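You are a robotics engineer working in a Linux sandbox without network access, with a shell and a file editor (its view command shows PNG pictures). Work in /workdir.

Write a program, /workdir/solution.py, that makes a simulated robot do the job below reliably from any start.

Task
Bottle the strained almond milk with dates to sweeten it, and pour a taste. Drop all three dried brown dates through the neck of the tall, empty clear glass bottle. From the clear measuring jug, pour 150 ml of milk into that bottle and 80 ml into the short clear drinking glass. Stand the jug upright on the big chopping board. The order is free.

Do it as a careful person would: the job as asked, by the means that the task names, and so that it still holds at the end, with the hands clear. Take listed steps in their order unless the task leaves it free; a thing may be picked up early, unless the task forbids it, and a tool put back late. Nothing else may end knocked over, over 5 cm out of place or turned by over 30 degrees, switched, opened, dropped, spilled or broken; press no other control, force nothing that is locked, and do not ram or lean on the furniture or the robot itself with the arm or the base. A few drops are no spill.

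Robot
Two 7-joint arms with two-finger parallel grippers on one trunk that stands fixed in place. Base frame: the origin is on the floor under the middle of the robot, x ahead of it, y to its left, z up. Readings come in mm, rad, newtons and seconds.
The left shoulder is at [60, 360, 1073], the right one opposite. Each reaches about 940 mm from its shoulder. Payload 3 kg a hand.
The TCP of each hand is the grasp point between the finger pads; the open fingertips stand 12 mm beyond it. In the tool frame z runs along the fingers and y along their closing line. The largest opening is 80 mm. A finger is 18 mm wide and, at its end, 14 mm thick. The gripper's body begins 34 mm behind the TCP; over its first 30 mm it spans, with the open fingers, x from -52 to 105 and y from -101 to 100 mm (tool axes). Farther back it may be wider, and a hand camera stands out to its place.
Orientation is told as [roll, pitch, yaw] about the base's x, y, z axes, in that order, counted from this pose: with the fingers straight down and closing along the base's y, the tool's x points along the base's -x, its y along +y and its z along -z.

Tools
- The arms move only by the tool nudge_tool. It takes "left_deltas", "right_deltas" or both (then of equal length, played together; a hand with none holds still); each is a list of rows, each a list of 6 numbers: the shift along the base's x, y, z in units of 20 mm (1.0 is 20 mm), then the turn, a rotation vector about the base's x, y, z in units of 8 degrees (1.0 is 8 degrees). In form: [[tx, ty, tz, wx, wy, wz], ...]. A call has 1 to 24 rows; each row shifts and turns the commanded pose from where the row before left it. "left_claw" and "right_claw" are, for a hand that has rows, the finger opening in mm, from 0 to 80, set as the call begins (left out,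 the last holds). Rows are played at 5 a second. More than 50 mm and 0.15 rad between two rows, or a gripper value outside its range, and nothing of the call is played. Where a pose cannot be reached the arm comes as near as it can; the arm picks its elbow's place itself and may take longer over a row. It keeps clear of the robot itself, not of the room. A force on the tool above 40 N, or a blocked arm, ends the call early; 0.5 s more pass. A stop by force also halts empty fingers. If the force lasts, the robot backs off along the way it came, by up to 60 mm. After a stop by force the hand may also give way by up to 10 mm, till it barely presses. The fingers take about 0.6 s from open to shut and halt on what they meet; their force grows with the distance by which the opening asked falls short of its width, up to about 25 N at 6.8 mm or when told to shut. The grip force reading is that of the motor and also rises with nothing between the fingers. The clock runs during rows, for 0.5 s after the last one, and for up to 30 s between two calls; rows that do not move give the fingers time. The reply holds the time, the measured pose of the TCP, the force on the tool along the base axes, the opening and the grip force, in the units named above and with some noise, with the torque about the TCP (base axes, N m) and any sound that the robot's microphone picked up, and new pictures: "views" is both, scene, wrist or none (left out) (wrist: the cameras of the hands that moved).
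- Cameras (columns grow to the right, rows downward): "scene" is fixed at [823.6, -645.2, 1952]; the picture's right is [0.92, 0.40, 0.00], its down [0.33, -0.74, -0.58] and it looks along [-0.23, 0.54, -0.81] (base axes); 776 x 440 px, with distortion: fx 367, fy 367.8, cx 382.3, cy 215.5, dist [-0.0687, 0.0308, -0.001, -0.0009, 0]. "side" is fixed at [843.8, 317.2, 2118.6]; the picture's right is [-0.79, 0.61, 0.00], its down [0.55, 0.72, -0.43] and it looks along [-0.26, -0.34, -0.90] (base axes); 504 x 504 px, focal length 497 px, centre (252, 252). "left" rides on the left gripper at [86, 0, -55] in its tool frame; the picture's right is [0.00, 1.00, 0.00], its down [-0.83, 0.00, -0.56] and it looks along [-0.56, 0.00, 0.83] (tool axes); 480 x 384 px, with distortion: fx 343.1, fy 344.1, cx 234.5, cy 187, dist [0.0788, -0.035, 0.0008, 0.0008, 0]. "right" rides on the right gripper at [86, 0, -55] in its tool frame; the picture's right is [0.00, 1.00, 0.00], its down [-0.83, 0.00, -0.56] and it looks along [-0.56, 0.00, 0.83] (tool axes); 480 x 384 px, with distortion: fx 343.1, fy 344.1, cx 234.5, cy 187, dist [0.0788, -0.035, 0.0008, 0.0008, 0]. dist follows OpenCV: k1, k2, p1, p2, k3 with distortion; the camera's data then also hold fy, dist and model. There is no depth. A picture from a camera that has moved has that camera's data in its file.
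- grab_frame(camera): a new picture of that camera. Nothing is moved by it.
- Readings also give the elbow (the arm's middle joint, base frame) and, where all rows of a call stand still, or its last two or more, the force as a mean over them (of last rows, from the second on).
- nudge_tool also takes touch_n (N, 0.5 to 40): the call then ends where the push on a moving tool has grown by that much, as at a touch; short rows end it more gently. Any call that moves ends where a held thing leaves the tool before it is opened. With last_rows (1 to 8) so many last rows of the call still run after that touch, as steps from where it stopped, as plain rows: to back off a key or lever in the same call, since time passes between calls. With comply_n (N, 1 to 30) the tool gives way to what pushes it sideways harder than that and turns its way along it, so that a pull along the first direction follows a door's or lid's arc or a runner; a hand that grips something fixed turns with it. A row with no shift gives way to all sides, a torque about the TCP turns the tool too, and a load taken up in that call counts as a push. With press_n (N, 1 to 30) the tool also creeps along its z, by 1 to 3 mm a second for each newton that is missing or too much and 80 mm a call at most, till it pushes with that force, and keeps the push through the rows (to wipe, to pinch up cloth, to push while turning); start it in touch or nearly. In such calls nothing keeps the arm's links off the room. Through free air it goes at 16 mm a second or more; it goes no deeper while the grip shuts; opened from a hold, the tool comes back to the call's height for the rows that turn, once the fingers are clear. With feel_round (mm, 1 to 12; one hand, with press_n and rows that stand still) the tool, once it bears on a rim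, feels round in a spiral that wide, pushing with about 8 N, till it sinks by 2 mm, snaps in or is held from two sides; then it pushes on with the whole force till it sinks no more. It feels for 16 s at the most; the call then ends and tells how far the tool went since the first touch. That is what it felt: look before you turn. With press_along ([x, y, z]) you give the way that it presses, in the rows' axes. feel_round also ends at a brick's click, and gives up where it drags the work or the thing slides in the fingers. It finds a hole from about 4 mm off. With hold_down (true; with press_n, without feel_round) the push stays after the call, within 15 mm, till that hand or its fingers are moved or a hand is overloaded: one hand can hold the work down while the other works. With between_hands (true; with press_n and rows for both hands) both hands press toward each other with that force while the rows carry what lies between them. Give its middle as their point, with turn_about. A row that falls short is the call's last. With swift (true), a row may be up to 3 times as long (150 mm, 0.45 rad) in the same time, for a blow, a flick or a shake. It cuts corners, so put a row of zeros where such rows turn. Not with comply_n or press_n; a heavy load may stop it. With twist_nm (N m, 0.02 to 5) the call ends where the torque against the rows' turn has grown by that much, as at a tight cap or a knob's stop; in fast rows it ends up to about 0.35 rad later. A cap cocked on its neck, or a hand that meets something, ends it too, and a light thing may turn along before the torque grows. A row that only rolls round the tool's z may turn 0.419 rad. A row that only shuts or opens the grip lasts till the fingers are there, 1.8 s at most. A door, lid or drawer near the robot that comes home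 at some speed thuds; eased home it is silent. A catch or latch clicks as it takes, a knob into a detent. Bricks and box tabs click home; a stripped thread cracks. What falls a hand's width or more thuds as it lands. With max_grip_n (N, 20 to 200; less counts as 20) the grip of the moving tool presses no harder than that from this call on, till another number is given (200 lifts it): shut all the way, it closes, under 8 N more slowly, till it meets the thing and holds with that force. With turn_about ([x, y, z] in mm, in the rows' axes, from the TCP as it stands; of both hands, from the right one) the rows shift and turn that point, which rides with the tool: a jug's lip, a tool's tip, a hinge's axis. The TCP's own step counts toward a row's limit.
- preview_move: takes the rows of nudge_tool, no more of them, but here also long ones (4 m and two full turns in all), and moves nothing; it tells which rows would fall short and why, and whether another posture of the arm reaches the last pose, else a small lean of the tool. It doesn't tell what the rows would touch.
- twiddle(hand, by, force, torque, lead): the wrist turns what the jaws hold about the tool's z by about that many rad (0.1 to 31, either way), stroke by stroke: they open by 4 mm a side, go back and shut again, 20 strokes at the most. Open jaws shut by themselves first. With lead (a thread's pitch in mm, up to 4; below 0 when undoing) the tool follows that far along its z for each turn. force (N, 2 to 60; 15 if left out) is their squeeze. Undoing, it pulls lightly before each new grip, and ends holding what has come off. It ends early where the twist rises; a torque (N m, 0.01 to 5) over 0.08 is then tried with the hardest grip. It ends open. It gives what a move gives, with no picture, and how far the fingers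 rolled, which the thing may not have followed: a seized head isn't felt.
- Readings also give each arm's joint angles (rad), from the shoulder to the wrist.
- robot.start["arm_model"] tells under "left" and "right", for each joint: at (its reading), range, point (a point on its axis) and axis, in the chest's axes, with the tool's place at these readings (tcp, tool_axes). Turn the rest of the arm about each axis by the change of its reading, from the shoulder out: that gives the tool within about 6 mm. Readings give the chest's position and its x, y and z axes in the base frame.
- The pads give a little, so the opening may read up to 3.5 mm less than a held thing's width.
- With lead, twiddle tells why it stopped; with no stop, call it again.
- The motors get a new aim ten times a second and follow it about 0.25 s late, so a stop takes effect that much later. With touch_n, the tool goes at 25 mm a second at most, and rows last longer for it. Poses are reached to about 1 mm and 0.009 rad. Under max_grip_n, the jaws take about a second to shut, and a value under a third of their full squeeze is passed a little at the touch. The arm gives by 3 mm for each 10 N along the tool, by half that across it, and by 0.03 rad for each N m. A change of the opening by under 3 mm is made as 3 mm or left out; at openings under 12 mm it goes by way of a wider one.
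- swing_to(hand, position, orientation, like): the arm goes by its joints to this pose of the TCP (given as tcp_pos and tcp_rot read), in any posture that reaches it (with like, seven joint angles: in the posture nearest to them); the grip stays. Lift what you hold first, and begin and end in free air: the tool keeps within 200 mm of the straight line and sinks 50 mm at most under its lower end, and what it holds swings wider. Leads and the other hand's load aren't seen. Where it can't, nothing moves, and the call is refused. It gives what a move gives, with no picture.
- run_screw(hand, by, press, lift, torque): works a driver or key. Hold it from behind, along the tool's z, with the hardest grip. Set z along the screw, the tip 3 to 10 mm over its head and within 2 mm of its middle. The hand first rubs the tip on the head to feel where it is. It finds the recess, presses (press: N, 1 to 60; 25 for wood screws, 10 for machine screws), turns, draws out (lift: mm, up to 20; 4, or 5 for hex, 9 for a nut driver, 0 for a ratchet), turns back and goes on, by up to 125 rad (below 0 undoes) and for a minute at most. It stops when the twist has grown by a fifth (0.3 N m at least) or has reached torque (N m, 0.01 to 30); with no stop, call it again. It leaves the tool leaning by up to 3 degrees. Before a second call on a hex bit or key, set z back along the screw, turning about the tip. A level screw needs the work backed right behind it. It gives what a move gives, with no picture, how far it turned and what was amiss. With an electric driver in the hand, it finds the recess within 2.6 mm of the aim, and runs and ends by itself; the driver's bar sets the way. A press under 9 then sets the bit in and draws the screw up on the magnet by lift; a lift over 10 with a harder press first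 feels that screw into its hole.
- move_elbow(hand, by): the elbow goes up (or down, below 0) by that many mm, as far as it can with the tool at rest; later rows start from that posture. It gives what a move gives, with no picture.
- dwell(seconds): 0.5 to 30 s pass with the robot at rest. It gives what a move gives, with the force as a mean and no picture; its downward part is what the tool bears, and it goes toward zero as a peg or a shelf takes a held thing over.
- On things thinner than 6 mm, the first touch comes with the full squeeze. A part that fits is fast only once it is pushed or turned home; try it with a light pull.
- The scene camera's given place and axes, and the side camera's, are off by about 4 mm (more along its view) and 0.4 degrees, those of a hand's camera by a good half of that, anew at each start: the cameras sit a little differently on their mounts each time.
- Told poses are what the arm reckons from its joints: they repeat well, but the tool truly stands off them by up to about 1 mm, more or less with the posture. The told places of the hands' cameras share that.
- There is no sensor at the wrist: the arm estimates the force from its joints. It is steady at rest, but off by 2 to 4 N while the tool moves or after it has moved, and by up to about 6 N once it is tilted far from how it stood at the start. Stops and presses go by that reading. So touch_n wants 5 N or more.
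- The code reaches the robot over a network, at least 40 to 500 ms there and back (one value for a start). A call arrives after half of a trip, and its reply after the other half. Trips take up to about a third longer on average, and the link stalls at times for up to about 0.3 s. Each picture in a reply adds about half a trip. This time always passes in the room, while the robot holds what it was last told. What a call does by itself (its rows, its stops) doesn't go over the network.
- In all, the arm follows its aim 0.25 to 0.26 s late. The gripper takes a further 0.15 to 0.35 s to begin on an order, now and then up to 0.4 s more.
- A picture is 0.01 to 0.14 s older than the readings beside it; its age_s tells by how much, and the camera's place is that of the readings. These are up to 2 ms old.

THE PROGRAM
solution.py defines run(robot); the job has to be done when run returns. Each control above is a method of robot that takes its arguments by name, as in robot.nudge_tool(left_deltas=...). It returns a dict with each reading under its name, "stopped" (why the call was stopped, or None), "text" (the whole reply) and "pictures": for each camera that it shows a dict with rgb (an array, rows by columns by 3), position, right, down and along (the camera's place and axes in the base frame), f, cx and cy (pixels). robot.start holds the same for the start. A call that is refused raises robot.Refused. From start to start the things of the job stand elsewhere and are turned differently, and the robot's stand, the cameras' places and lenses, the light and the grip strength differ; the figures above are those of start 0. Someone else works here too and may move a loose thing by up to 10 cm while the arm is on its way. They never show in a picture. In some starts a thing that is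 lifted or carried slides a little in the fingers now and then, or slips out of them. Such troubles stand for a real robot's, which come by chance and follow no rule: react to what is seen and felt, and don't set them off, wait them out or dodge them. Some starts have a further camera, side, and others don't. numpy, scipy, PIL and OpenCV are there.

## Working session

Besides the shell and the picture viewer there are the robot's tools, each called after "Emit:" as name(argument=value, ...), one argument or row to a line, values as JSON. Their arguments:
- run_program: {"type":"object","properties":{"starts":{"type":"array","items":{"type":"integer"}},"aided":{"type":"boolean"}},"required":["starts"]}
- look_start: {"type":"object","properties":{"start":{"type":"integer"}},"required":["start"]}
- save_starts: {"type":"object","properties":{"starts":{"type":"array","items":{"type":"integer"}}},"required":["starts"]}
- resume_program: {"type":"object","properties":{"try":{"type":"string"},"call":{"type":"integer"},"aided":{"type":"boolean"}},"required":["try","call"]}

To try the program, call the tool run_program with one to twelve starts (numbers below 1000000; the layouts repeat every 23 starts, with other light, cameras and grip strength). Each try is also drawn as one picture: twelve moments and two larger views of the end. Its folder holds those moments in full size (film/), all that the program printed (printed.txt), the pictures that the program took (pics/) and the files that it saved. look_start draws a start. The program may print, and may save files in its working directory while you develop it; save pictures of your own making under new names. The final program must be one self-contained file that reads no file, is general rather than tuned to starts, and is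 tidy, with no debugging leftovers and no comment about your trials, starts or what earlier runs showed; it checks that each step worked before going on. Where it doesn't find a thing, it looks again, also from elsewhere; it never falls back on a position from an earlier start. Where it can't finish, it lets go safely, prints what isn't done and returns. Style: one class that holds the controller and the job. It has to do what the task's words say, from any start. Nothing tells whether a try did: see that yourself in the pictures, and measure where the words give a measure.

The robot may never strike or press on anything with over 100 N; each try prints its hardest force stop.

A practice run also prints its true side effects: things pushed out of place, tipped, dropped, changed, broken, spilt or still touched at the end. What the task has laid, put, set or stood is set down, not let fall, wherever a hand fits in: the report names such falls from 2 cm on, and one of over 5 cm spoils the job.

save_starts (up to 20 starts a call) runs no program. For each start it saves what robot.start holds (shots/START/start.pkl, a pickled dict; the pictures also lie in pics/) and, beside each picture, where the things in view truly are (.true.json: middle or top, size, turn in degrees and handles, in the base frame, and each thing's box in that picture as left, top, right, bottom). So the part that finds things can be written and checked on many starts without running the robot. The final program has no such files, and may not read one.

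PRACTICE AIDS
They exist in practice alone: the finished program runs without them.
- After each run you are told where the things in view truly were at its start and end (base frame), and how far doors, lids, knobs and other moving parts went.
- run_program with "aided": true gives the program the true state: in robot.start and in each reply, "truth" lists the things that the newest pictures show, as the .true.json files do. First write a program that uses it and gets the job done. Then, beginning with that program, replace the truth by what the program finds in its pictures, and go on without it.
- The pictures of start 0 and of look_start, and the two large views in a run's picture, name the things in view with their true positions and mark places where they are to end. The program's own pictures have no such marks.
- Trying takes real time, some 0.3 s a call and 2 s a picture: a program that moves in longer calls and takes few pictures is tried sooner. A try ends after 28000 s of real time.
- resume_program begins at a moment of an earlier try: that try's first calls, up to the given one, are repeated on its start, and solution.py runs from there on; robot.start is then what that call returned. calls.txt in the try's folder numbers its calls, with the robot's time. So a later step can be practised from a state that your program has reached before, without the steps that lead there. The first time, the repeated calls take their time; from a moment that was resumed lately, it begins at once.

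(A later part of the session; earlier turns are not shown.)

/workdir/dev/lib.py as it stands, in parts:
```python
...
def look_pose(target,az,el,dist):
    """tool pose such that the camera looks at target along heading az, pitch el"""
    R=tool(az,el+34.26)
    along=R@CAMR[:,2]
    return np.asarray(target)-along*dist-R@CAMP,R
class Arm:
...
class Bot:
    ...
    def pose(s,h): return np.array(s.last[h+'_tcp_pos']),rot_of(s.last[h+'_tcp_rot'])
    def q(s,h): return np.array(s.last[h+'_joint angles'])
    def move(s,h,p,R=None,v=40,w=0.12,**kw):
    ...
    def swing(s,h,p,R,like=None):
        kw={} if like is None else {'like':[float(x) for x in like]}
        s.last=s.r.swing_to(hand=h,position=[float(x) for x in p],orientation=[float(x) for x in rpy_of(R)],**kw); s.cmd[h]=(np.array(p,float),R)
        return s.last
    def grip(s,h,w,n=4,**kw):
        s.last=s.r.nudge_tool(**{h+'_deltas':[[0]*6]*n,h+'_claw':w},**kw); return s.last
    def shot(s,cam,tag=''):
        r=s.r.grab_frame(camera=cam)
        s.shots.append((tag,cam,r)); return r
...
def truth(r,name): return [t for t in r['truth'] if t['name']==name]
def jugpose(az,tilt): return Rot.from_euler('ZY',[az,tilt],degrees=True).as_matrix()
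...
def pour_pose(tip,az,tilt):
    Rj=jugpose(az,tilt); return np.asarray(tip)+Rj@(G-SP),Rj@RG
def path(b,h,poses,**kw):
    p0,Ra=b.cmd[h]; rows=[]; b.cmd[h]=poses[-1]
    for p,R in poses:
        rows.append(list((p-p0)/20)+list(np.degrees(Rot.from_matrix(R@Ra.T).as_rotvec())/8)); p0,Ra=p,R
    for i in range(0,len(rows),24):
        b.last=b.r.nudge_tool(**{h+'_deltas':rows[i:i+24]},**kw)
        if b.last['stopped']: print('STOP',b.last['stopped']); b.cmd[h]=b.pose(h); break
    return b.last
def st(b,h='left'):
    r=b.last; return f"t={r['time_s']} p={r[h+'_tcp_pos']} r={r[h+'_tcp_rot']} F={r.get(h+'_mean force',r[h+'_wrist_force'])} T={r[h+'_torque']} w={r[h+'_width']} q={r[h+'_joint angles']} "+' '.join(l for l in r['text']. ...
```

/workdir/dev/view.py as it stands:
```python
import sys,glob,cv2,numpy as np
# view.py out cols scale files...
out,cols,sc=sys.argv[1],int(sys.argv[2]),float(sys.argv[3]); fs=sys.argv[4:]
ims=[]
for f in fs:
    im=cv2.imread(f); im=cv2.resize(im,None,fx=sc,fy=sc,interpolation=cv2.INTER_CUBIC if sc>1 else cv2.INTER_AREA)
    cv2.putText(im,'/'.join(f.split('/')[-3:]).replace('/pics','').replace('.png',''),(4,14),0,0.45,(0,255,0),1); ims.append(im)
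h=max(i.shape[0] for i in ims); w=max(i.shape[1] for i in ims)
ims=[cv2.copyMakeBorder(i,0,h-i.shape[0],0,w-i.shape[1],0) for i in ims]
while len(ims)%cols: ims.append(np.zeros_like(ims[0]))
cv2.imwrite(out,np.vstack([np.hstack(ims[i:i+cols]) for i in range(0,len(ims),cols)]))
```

Emit:
run_program(
  starts=[21],
  aided=true,
)

```text
start 21: the program ran to its end; ended at 82 s after 60 calls; force stops 0; side effects: measuring jug is still touched; picture: runs/007_start21/film.png
truly, at the start (base frame, mm): dried date middle [700.0, -199.0, 928.0], turned 90.0 degrees; glass bottle middle [589.0, 28.0, 1038.0], turned 90.0 degrees; dried date middle [792.0, -198.0, 927.0], turned 91.0 degrees; dried date middle [759.0, -71.0, 928.0], turned 90.0 degrees; measuring jug middle [747.0, 218.0, 972.0], turned -175.0 degrees; drinking glass middle [509.0, 162.0, 955.0], turned 2.0 degrees; big chopping board middle [708.0, -117.0, 910.0], turned 90.0 degrees
truly, at the end (base frame, mm): dried date middle [700.0, -199.0, 928.0], turned 90.0 degrees; glass bottle middle [589.0, 28.0, 1038.0], turned 90.0 degrees; dried date middle [792.0, -198.0, 927.0], turned 91.0 degrees; dried date middle [759.0, -71.0, 928.0], turned 90.0 degrees; measuring jug middle [666.0, 104.0, 1272.0], turned 94.0 degrees; drinking glass middle [509.0, 162.0, 955.0], turned 2.0 degrees; big chopping board middle [708.0, -117.0, 910.0], turned 90.0 degrees; blender cup middle [781.0, -516.0, 984.0], turned 90.0 degrees; cinnamon stick middle [878.0, -261.0, 925.0], turned 27.0 degrees; bottle lid middle [526.0, 73.0, 926.0], turned 90.0 degrees; cinnamon stick middle [892.0, -278.0, 925.0], turned 20.0 degrees
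truly, parts that move: hanging ring turns from -80 (shut) to 80 (open) degrees: -0 at the start, -0 to -0 on the way, -0 at the end
1.114, -0.817] 
   jug [{'centre': [651.0, 95.0, 1213.0], 'yaw': 106.0, 'tilt': 43, 'foot_top_z': [1092.0, 1335.0], 'handles': [[628.0, 162.0, 1253.0]]}]
67 t=57.1 p=[611.4, 113.7, 1278.7] r=[0.583, 0.204, -1.47] F=[-1.55, -0.78, -4.88] T=[0.22, 0.11, -0.2] w=21.8 q=[0.539, -0.086, 0.007, 1.789, -0.548, 1.114, -0.819] 
69 t=58.3 p=[607.6, 111.4, 1281.1] r=[0.616, 0.218, -1.463] F=[-0.9, -1.4, -4.8] T=[0.37, 0.13, -0.04] w=21.8 q=[0.543, -0.101, 0.017, 1.81, -0.588, 1.103, -0.789] 
   jug [{'centre': [650.0, 94.0, 1217.0], 'yaw': 107.0, 'tilt': 45, 'foot_top_z': [1095.0, 1339.0], 'handles': [[625.0, 160.0, 1257.0]]}]
69 t=62.1 p=[607.8, 111.5, 1280.9] r=[0.616, 0.218, -1.463] F=[-1.42, -1.27, -4.61] T=[0.35, 0.08, -0.06] w=21.8 q=[0.543, -0.099, 0.017, 1.81, -0.588, 1.103, -0.789] 
71 t=63.3 p=[603.6, 109.0, 1283.0] r=[0.651, 0.234, -1.454] F=[-0.4, -2.0, -4.0] T=[0.32, 0.25, 0.15] w=21.8 q=[0.546, -0.112, 0.028, 1.827, -0.632, 1.096, -0.756] 
   jug [{'centre': [648.0, 93.0, 1220.0], 'yaw': 108.0, 'tilt': 47, 'foot_top_z': [1098.0, 1343.0], 'handles': [[622.0, 158.0, 1260.0]]}]
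71 t=67.1 p=[603.7, 109.1, 1282.8] r=[0.649, 0.234, -1.454] F=[-0.05, -1.43, -4.6] T=[0.24, 0.28, 0.15] w=21.8 q=[0.546, -0.112, 0.028, 1.827, -0.63, 1.096, -0.757] 
73 t=68.3 p=[600.0, 107.2, 1284.8] r=[0.675, 0.243, -1.447] F=[1.0, -2.9, -5.1] T=[0.35, 0.32, 0.21] w=21.8 q=[0.548, -0.124, 0.037, 1.843, -0.661, 1.093, -0.733] 
   jug [{'centre': [646.0, 92.0, 1223.0], 'yaw': 108.0, 'tilt': 48, 'foot_top_z': [1100.0, 1346.0], 'handles': [[619.0, 157.0, 1264.0]]}]
73 t=72.1 p=[599.9, 106.7, 1284.7] r=[0.688, 0.244, -1.443] F=[0.71, -1.64, -4.61] T=[0.24, 0.29, 0.16] w=21.8 q=[0.548, -0.126, 0.04, 1.848, -0.675, 1.086, -0.723] 
75 t=73.2 p=[595.9, 105.0, 1286.7] r=[0.714, 0.255, -1.445] F=[-0.8, -2.0, -4.7] T=[0.32, 0.16, 0.13] w=21.8 q=[0.548, -0.141, 0.047, 1.869, -0.705, 1.075, -0.705] 
   jug [{'centre': [643.0, 91.0, 1226.0], 'yaw': 109.0, 'tilt': 50, 'foot_top_z': [1103.0, 1349.0], 'handles': [[616.0, 155.0, 1267.0]]}]
75 t=77.0 p=[595.8, 105.1, 1286.6] r=[0.714, 0.255, -1.445] F=[-0.67, -2.04, -4.72] T=[0.32, 0.16, 0.11] w=21.8 q=[0.548, -0.141, 0.047, 1.869, -0.705, 1.075, -0.705] 
t=81.3 p=[662.3, 144.8, 1339.7] r=[0.014, -0.082, -1.51] F=[-1.6, -0.3, -2.7] T=[0.31, -0.28, 0.01] w=21.8 q=[0.328, 0.682, -0.058, 0.321, 0.126, 2.094, -1.159] 
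   jug [{'centre': [666.0, 104.0, 1273.0], 'yaw': 94.0, 'tilt': 12, 'foot_top_z': [1184.0, 1362.0], 'handles': [[661.0, 181.0, 1296.0]]}]
```

```bash
cd /workdir; cut -c1-230 runs/007_start21/printed.txt | head -14; cat runs/007_start21/calls.txt | head -20;  python3 dev/view.py dev/v.png 3 1 $(ls runs/007_start21/pics/*right.png | sed -n '2,4p')
```

```text
[ 589.         -232.51282635 1251.72588002]
t=4.8 p=[588.3, -232.3, 1251.6] r=[-0.005, -0.536, 1.572] F=[-1.9, -0.3, -0.1] T=[0.3, 0.0, 0.02] w=80.0 q=[0.363, -0.108, -0.29, 1.801, 0.51, 1.419, -1.571] 
   jug [{'centre': [747.0, 218.0, 972.0], 'yaw': -175.0, 'tilt': 0, 'foot_top_z': [900.0, 1045.0], 'handles': [[667.0, 210.0, 980.0]]}]
t=8.8 p=[694.7, 212.9, 1229.8] r=[0.0, -0.264, 0.084] F=[-0.5, -2.1, 1.5] T=[0.17, -0.11, -0.04] w=50.0 q=[0.367, 0.134, -0.126, 1.566, -0.073, 1.194, 0.346] 
t=14.7 p=[694.8, 213.0, 1029.9] r=[0.0, -0.265, 0.084] F=[-1.42, -1.29, 3.06] T=[0.08, -0.13, 0.01] w=21.8 q=[0.351, 0.234, -0.115, 1.95, -0.087, 0.709, 0.384] 
t=19.1 p=[605.0, 213.4, 1320.0] r=[0.0, -0.262, 0.084] F=[-1.4, -0.9, -3.7] T=[0.04, 0.14, 0.09] w=21.8 q=[0.368, -0.103, -0.066, 1.62, -0.106, 1.382, 0.391] 
   jug [{'centre': [658.0, 218.0, 1262.0], 'yaw': -175.0, 'tilt': 1, 'foot_top_z': [1188.0, 1335.0], 'handles': [[578.0, 211.0, 1270.0]]}]
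t=23.5 p=[659.5, 141.2, 1341.4] r=[0.004, -0.078, -1.506] F=[-2.3, 0.6, -1.7] T=[0.07, -0.12, -0.15] w=21.8 q=[0.328, 0.588, -0.017, 0.49, 0.091, 2.03, -1.15] 
   jug [{'centre': [663.0, 101.0, 1274.0], 'yaw': 94.0, 'tilt': 12, 'foot_top_z': [1186.0, 1362.0], 'handles': [[658.0, 178.0, 1297.0]]}]
t=27.2 p=[631.8, 125.6, 1262.5] r=[0.391, 0.11, -1.505] F=[-2.2, -1.4, -4.9] T=[0.25, -0.12, 0.09] w=21.8 q=[0.513, 0.003, -0.045, 1.672, -0.307, 1.19, -0.984] 
   jug [{'centre': [660.0, 100.0, 1194.0], 'yaw': 100.0, 'tilt': 31, 'foot_top_z': [1079.0, 1310.0], 'handles': [[644.0, 170.0, 1230.0]]}]
57 t=28.4 p=[629.2, 123.8, 1265.2] r=[0.421, 0.126, -1.499] F=[0.8, -1.3, -4.0] T=[0.16, 0.21, 0.13] w=21.8 q=[0.518, -0.01, -0.038, 1.691, -0.346, 1.175, -0.958] 
   jug [{'centre': [659.0, 100.0, 1197.0], 'yaw': 101.0, 'tilt': 33, 'foot_top_z': [1080.0, 1314.0], 'handles': [[642.0, 170.0, 1233.0]]}]
57 t=32.1 p=[628.9, 124.0, 1265.2] r=[0.421, 0.126, -1.499] F=[-0.82, -0.85, -3.97] T=[0.13, 0.06, 0.07] w=21.8 q=[0.518, -0.01, -0.038, 1.691, -0.346, 1.175, -0.958] 
1 1.4 s nudge_tool
2 4.8 s nudge_tool
3 4.9 s grab_frame
4 8.8 s nudge_tool
5 10.9 s nudge_tool
6 12.5 s nudge_tool
7 14.7 s nudge_tool
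8 14.8 s grab_frame
9 16.1 s nudge_tool
10 19.1 s nudge_tool
11 19.2 s grab_frame
12 19.4 s grab_frame
13 23.5 s nudge_tool
14 23.6 s grab_frame
15 27.2 s nudge_tool
16 27.3 s grab_frame
17 28.4 s nudge_tool
18 28.5 s grab_frame
19 32.1 s dwell
20 32.2 s grab_frame
```

View /workdir/dev/v.png

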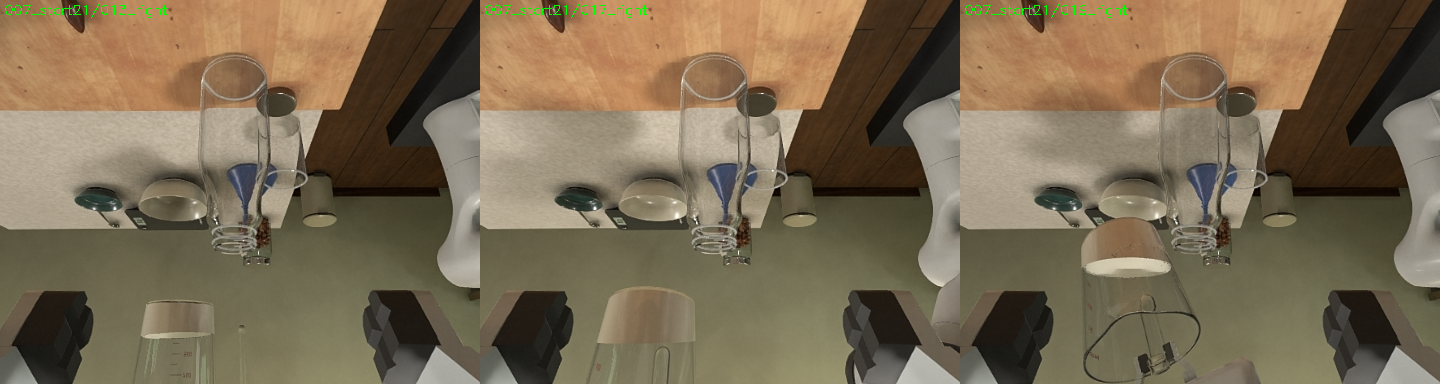

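```bash
cd /workdir; python3 - <<'E'
s=open('dev/lib.py').read()
s=s.replace("""b.cmd[h]=b.pose(h); break
    return b.last""","""b.cmd[h]=b.pose(h); break
    pp,RR=b.pose(h); p,R=poses[-1]
    e=np.linalg.norm(pp-p),np.linalg.norm(Rot.from_matrix(R@RR.T).as_rotvec())
    if e[0]>4 or e[1]>0.03:
        print('short',h,np.round(e,3),b.q(h),[l for l in b.last['text'].split('\\n') if not l.startswith(('left_','right_','chest','time'))]); b.cmd[h]=b.pose(h)
    return b.last""")
open('dev/lib.py','w').write(s)
E
cat dev/lib.py > solution.py; cat >> solution.py <<'E'
def run(robot):
    b=Bot(robot); arm=Arm(robot.start,'left')
    def jug(c='right'):
        r=b.shot(c); t=truth(r,'measuring jug'); print('   jug',[(x['centre'],x['yaw'],x['tilt']) for x in t]); return t[0] if t else None
    B=np.array([589,28,1156.])
    p,R=look_pose(B-[0,0,80],90,15,360); print(p)
    b.move('right',[450,-350,1400]); b.swing('right',p,R); print(st(b,'right'))
    t=jug('side'); a=np.radians(t['yaw']); u=np.array([np.cos(a),np.sin(a),0]); ax=np.array(t['centre'])-17*u; ax[2]=900
    az=t['yaw']+180; Rj=jugpose(az,0); R=Rj@RG; p=ax+Rj@G
    b.swing('left',p+[0,0,200],R); print(st(b))
    b.move('left',p-R[:,2]*45,R,left_claw=50); b.move('left',p,R,v=10); b.grip('left',0,6); print(st(b))
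    b.move('left',p+[0,0,30],R,v=10); b.move('left',p+[0,0,170],R,v=25); print(st(b))
    h=np.array([np.cos(np.radians(-150)),np.sin(np.radians(-150)),0])
    tip=B-50*h+[0,0,30]
    p0=b.pose('left')[0]; p1=pour_pose(tip,-150,30)[0]
    path(b,'left',[(p0+(p1-p0)*k,jugpose(az+(-150-az)*k,30*k*k)@RG) for k in np.linspace(0,1,25)[1:]]); print(st(b)); jug()
    tip2=B-6*h+[0,0,14]
    path(b,'left',[pour_pose(tip+(tip2-tip)*k,-150,30+25*k) for k in np.linspace(0,1,15)[1:]]); print(st(b)); jug()
    for t in range(57,77,2):
        path(b,'left',[pour_pose(tip2,-150,t-1),pour_pose(tip2,-150,t)]); print(t,st(b)); jug()
        b.last=robot.dwell(seconds=3); print(t,st(b)); b.shot('right')
    b.shot('left'); b.shot('scene')
    path(b,'left',[pour_pose(tip2+(tip-tip2)*k*k,-150,75-45*k) for k in np.linspace(0,1,15)[1:]]); print(st(b)); jug()
E
```

```text
(no output)
```

Emit:
run_program(
  starts=[21],
  aided=true,
)

```text
start 21: the program ran to its end; ended at 78 s after 57 calls; force stops 0; side effects: none; picture: runs/008_start21/film.png
truly, at the start (base frame, mm): dried date middle [700.0, -199.0, 928.0], turned 90.0 degrees; glass bottle middle [589.0, 28.0, 1038.0], turned 90.0 degrees; dried date middle [792.0, -198.0, 927.0], turned 91.0 degrees; dried date middle [759.0, -71.0, 928.0], turned 90.0 degrees; measuring jug middle [747.0, 218.0, 972.0], turned -175.0 degrees; drinking glass middle [509.0, 162.0, 955.0], turned 2.0 degrees; big chopping board middle [708.0, -117.0, 910.0], turned 90.0 degrees
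truly, at the end (base frame, mm): dried date middle [700.0, -199.0, 928.0], turned 90.0 degrees; glass bottle middle [589.0, 28.0, 1038.0], turned 90.0 degrees; dried date middle [792.0, -198.0, 927.0], turned 91.0 degrees; dried date middle [759.0, -71.0, 928.0], turned 90.0 degrees; measuring jug middle [706.0, 212.0, 972.0], turned 179.0 degrees; drinking glass middle [509.0, 162.0, 955.0], turned 2.0 degrees; big chopping board middle [708.0, -117.0, 910.0], turned 90.0 degrees; hanging ring middle [843.0, -180.0, 952.0], turned to -0.0 degrees (shut -80.0, open 80.0); bottle lid middle [526.0, 73.0, 926.0], turned 90.0 degrees; cinnamon stick middle [878.0, -261.0, 925.0], turned 27.0 degrees; steel measuring cup middle [883.0, -114.0, 943.0], turned -121.0 degrees; cinnamon stick middle [892.0, -278.0, 925.0], turned 20.0 degrees; blender cup middle [781.0, -516.0, 984.0], turned 90.0 degrees; copper measuring scoop middle [923.0, -197.0, 931.0], turned 52.0 degrees; cream bowl middle [730.0, 405.0, 932.0], turned 90.0 degrees; funnel middle [555.0, 368.0, 962.0], turned 90.0 degrees
truly, parts that move: hanging ring turns from -80 (shut) to 80 (open) degrees: -0 at the start, -0 to -0 on the way, -0 at the end
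73, -3.42, -1.16] T=[0.24, -0.18, 0.14] w=0.0 q=[0.471, 0.115, 0.169, 1.574, -0.841, 1.192, -1.765] 
65 t=44.7 p=[654.5, 66.1, 1290.1] r=[0.0, 0.874, -2.62] F=[-0.1, -2.2, -2.8] T=[0.25, -0.15, 0.11] w=0.0 q=[0.482, 0.103, 0.171, 1.597, -0.887, 1.187, -1.73] 
   jug [([706.0, 212.0, 972.0], 179.0, 0)]
65 t=48.5 p=[654.5, 66.3, 1290.3] r=[0.002, 0.874, -2.62] F=[-0.24, -2.28, -2.91] T=[0.26, -0.14, 0.14] w=0.0 q=[0.482, 0.103, 0.171, 1.597, -0.887, 1.187, -1.73] 
67 t=49.7 p=[651.2, 64.8, 1293.7] r=[0.003, 0.905, -2.618] F=[-0.1, -3.1, -0.9] T=[0.21, 0.08, 0.25] w=0.0 q=[0.487, 0.093, 0.175, 1.611, -0.92, 1.185, -1.707] 
   jug [([706.0, 212.0, 972.0], 179.0, 0)]
67 t=53.5 p=[651.3, 64.9, 1293.4] r=[0.002, 0.905, -2.618] F=[-0.05, -2.89, -0.94] T=[0.21, 0.08, 0.24] w=0.0 q=[0.487, 0.093, 0.175, 1.611, -0.92, 1.185, -1.707] 
69 t=54.7 p=[647.3, 62.1, 1295.8] r=[0.004, 0.942, -2.616] F=[-1.1, -1.8, 1.0] T=[0.18, 0.09, 0.06] w=0.0 q=[0.497, 0.082, 0.178, 1.628, -0.963, 1.187, -1.677] 
   jug [([706.0, 212.0, 972.0], 179.0, 0)]
69 t=58.5 p=[647.4, 62.2, 1295.6] r=[0.004, 0.942, -2.616] F=[-1.12, -1.83, 1.08] T=[0.2, 0.1, 0.07] w=0.0 q=[0.497, 0.084, 0.178, 1.628, -0.963, 1.187, -1.677] 
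71 t=59.6 p=[643.2, 59.8, 1296.9] r=[-0.004, 0.979, -2.623] F=[0.7, -2.1, -1.1] T=[0.18, 0.03, 0.18] w=0.0 q=[0.506, 0.073, 0.182, 1.648, -1.005, 1.19, -1.649] 
   jug [([706.0, 212.0, 972.0], 179.0, 0)]
71 t=63.4 p=[643.3, 60.0, 1297.0] r=[-0.003, 0.979, -2.622] F=[0.66, -2.14, -1.13] T=[0.17, 0.04, 0.19] w=0.0 q=[0.506, 0.073, 0.182, 1.648, -1.005, 1.19, -1.649] 
73 t=64.6 p=[639.2, 58.3, 1299.7] r=[0.007, 1.012, -2.613] F=[-1.0, -2.7, -1.4] T=[0.18, -0.08, 0.21] w=0.0 q=[0.511, 0.061, 0.185, 1.665, -1.04, 1.19, -1.62] 
   jug [([706.0, 212.0, 972.0], 179.0, 0)]
73 t=68.4 p=[639.4, 58.4, 1299.5] r=[0.007, 1.01, -2.613] F=[-0.97, -2.72, -1.29] T=[0.17, -0.08, 0.21] w=0.0 q=[0.511, 0.063, 0.185, 1.665, -1.04, 1.19, -1.62] 
75 t=69.6 p=[635.7, 55.8, 1301.1] r=[0.0, 1.047, -2.618] F=[-0.2, -3.3, -2.7] T=[0.36, -0.19, 0.14] w=0.0 q=[0.52, 0.056, 0.19, 1.679, -1.082, 1.201, -1.593] 
   jug [([706.0, 212.0, 972.0], 179.0, 0)]
75 t=73.4 p=[635.5, 55.6, 1301.2] r=[0.0, 1.047, -2.618] F=[-0.56, -3.32, -2.71] T=[0.37, -0.23, 0.13] w=0.0 q=[0.52, 0.058, 0.19, 1.679, -1.082, 1.199, -1.593] 
t=77.3 p=[742.1, 117.1, 1244.2] r=[0.002, 0.26, -2.615] F=[-0.9, -1.9, 0.9] T=[0.01, -0.1, -0.02] w=0.0 q=[0.298, 0.545, 0.176, 0.908, -0.304, 1.545, -2.189] 
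   jug [([706.0, 212.0, 972.0], 179.0, 0)]
```

```bash
cd /workdir; cut -c1-250 runs/008_start21/printed.txt | head -9; cat runs/008_start21/calls.txt | head -12; ls runs/008_start21/film
```

```text
[ 589.         -218.69425346 1183.6188613 ]
t=4.6 p=[588.4, -218.8, 1183.1] r=[0.002, -0.711, 1.569] F=[-0.7, 0.4, 2.1] T=[0.1, 0.11, 0.01] w=80.0 q=[0.248, -0.096, -0.197, 1.991, 0.724, 1.29, -1.745] 
   jug [([747.0, 218.0, 972.0], -175.0, 0)]
t=6.8 p=[695.1, 214.0, 1229.3] r=[0.0, -0.258, 0.084] F=[-0.6, -2.7, 1.0] T=[0.11, -0.03, 0.09] w=80.0 q=[0.344, 0.138, -0.105, 1.56, -0.073, 1.201, 0.346] 
t=12.1 p=[694.2, 212.9, 1030.4] r=[0.0, -0.262, 0.084] F=[-1.62, -1.48, 1.81] T=[0.17, -0.11, 0.21] w=21.8 q=[0.332, 0.234, -0.096, 1.948, -0.094, 0.716, 0.389] 
STOP stopped in row 4 (left hand): the held thing left the tool; the commanded pose is now the measured one
short left [6.0802e+01 8.0000e-03] [ 0.33   0.138 -0.089  1.792 -0.089  0.958  0.37 ] ["left joints allow a turn about the tool's z of: [4.014, -1.745]", 'stopped in row 4 (left hand): the held thing left the tool; the commanded pose is now the measu
t=14.5 p=[694.2, 213.2, 1139.2] r=[0.0, -0.269, 0.084] F=[-1.8, -1.0, 0.6] T=[0.11, -0.2, -0.01] w=0.0 q=[0.33, 0.138, -0.089, 1.792, -0.089, 0.958, 0.37] 
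t=20.0 p=[741.5, 116.7, 1244.6] r=[-0.002, 0.26, -2.62] F=[-1.3, -1.9, 0.0] T=[0.16, -0.16, -0.06] w=0.0 q=[0.3, 0.543, 0.173, 0.909, -0.304, 1.546, -2.192] 
1 1.4 s nudge_tool
2 4.6 s swing_to
3 4.7 s grab_frame
4 6.8 s swing_to
5 8.2 s nudge_tool
6 9.8 s nudge_tool
7 12.1 s nudge_tool
8 13.3 s nudge_tool
9 14.5 s nudge_tool
10 20.0 s nudge_tool
11 20.1 s grab_frame
12 23.6 s nudge_tool
00_0s.png
01_7s.png
02_12s.png
03_29s.png
04_34s.png
05_39s.png
06_45s.png
07_50s.png
08_58s.png
09_70s.png
10_74s.png
11_78s.png
```

View /workdir/runs/008_start21/film.png

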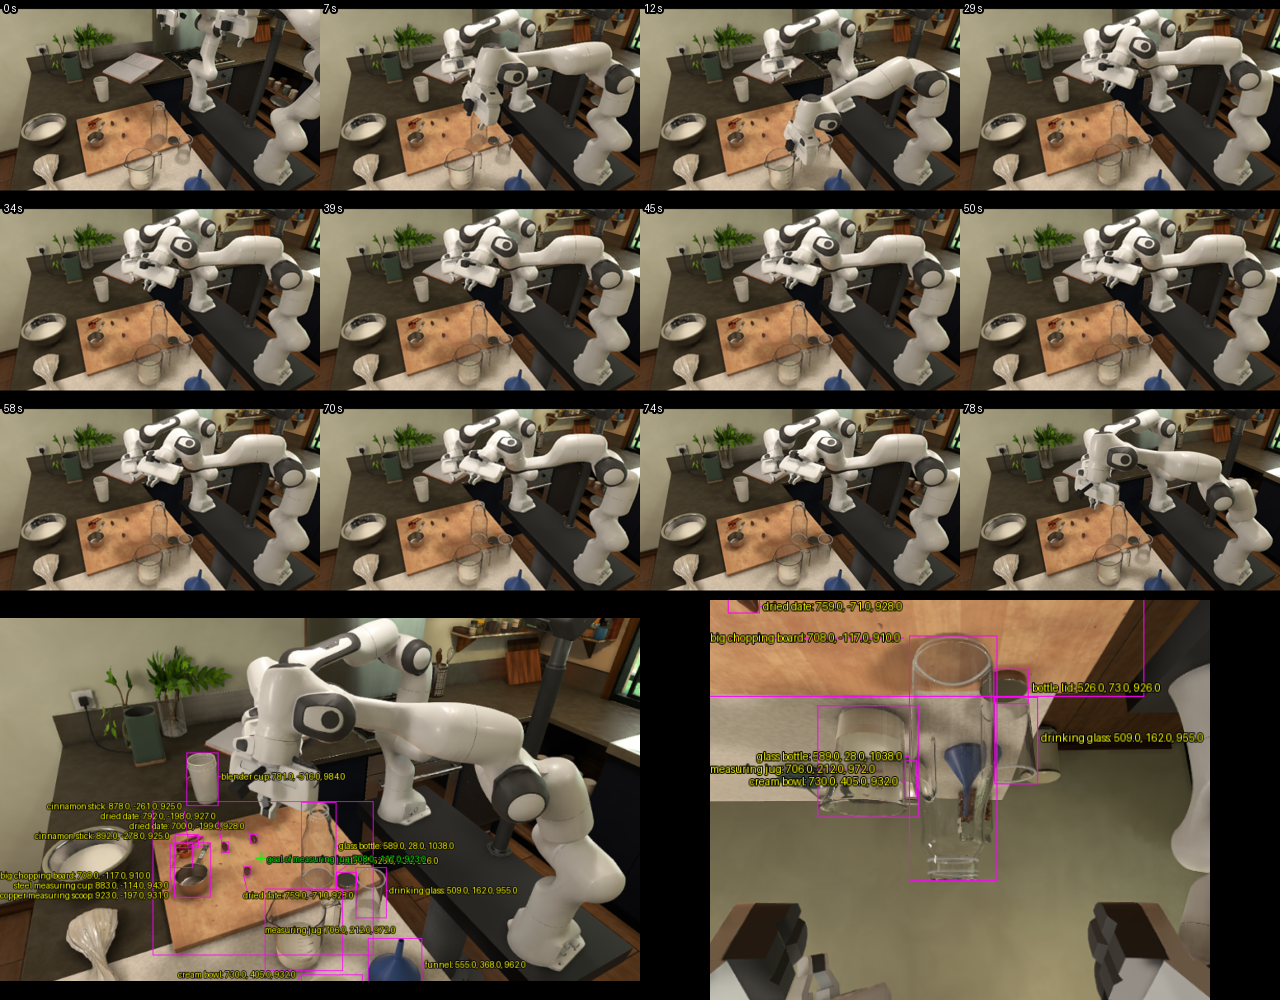

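```bash
cd /workdir; cat dev/lib.py > solution.py; cat >> solution.py <<'E'
def run(robot):
    b=Bot(robot); arm=Arm(robot.start,'left')
    b.move('right',[400,-400,1400]); b.shot('side'); b.last=robot.dwell(seconds=0.5)
    def jug(): return truth(b.last,'measuring jug')[0]
    def rel():
        t=jug(); p,R=b.pose('left'); return f"{np.round(RG@R.T@(np.array(t['centre'])-p)).tolist()} tilt {t['tilt']} w {b.last['left_width']} f {b.last['left_finger_force']} t {b.last['time_s']} z {p[2]}"
    for k in range(6):
        t=jug(); a=np.radians(t['yaw']); u=np.array([np.cos(a),np.sin(a),0]); ax=np.array(t['centre'])-17*u; ax[2]=900
        if t['tilt']>5: print('tipped'); return
        az=t['yaw']+180; Rj=jugpose(az,0); R=Rj@RG; p=ax+Rj@G
        if k==0: b.swing('left',p+[0,0,200],R)
        b.move('left',p-R[:,2]*45,R,left_claw=50)
        if np.linalg.norm(np.subtract(jug()['centre'],t['centre']))>2: print('MOVED',t['centre'],jug()['centre'],b.last['time_s']); continue
        b.move('left',p,R,v=10); b.grip('left',0,6); print(k,'grip',rel())
        for z,v in [(30,10),(170,25),(170,25),(60,25),(170,25),(30,25),(0,5)]:
            b.move('left',p+[0,0,z],R,v=v); print('     ',rel())
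            if b.last['stopped']: break
        b.grip('left',50); pp=b.pose('left')[0]; b.move('left',pp-R[:,2]*45,R)
E
```

```text
(no output)
```

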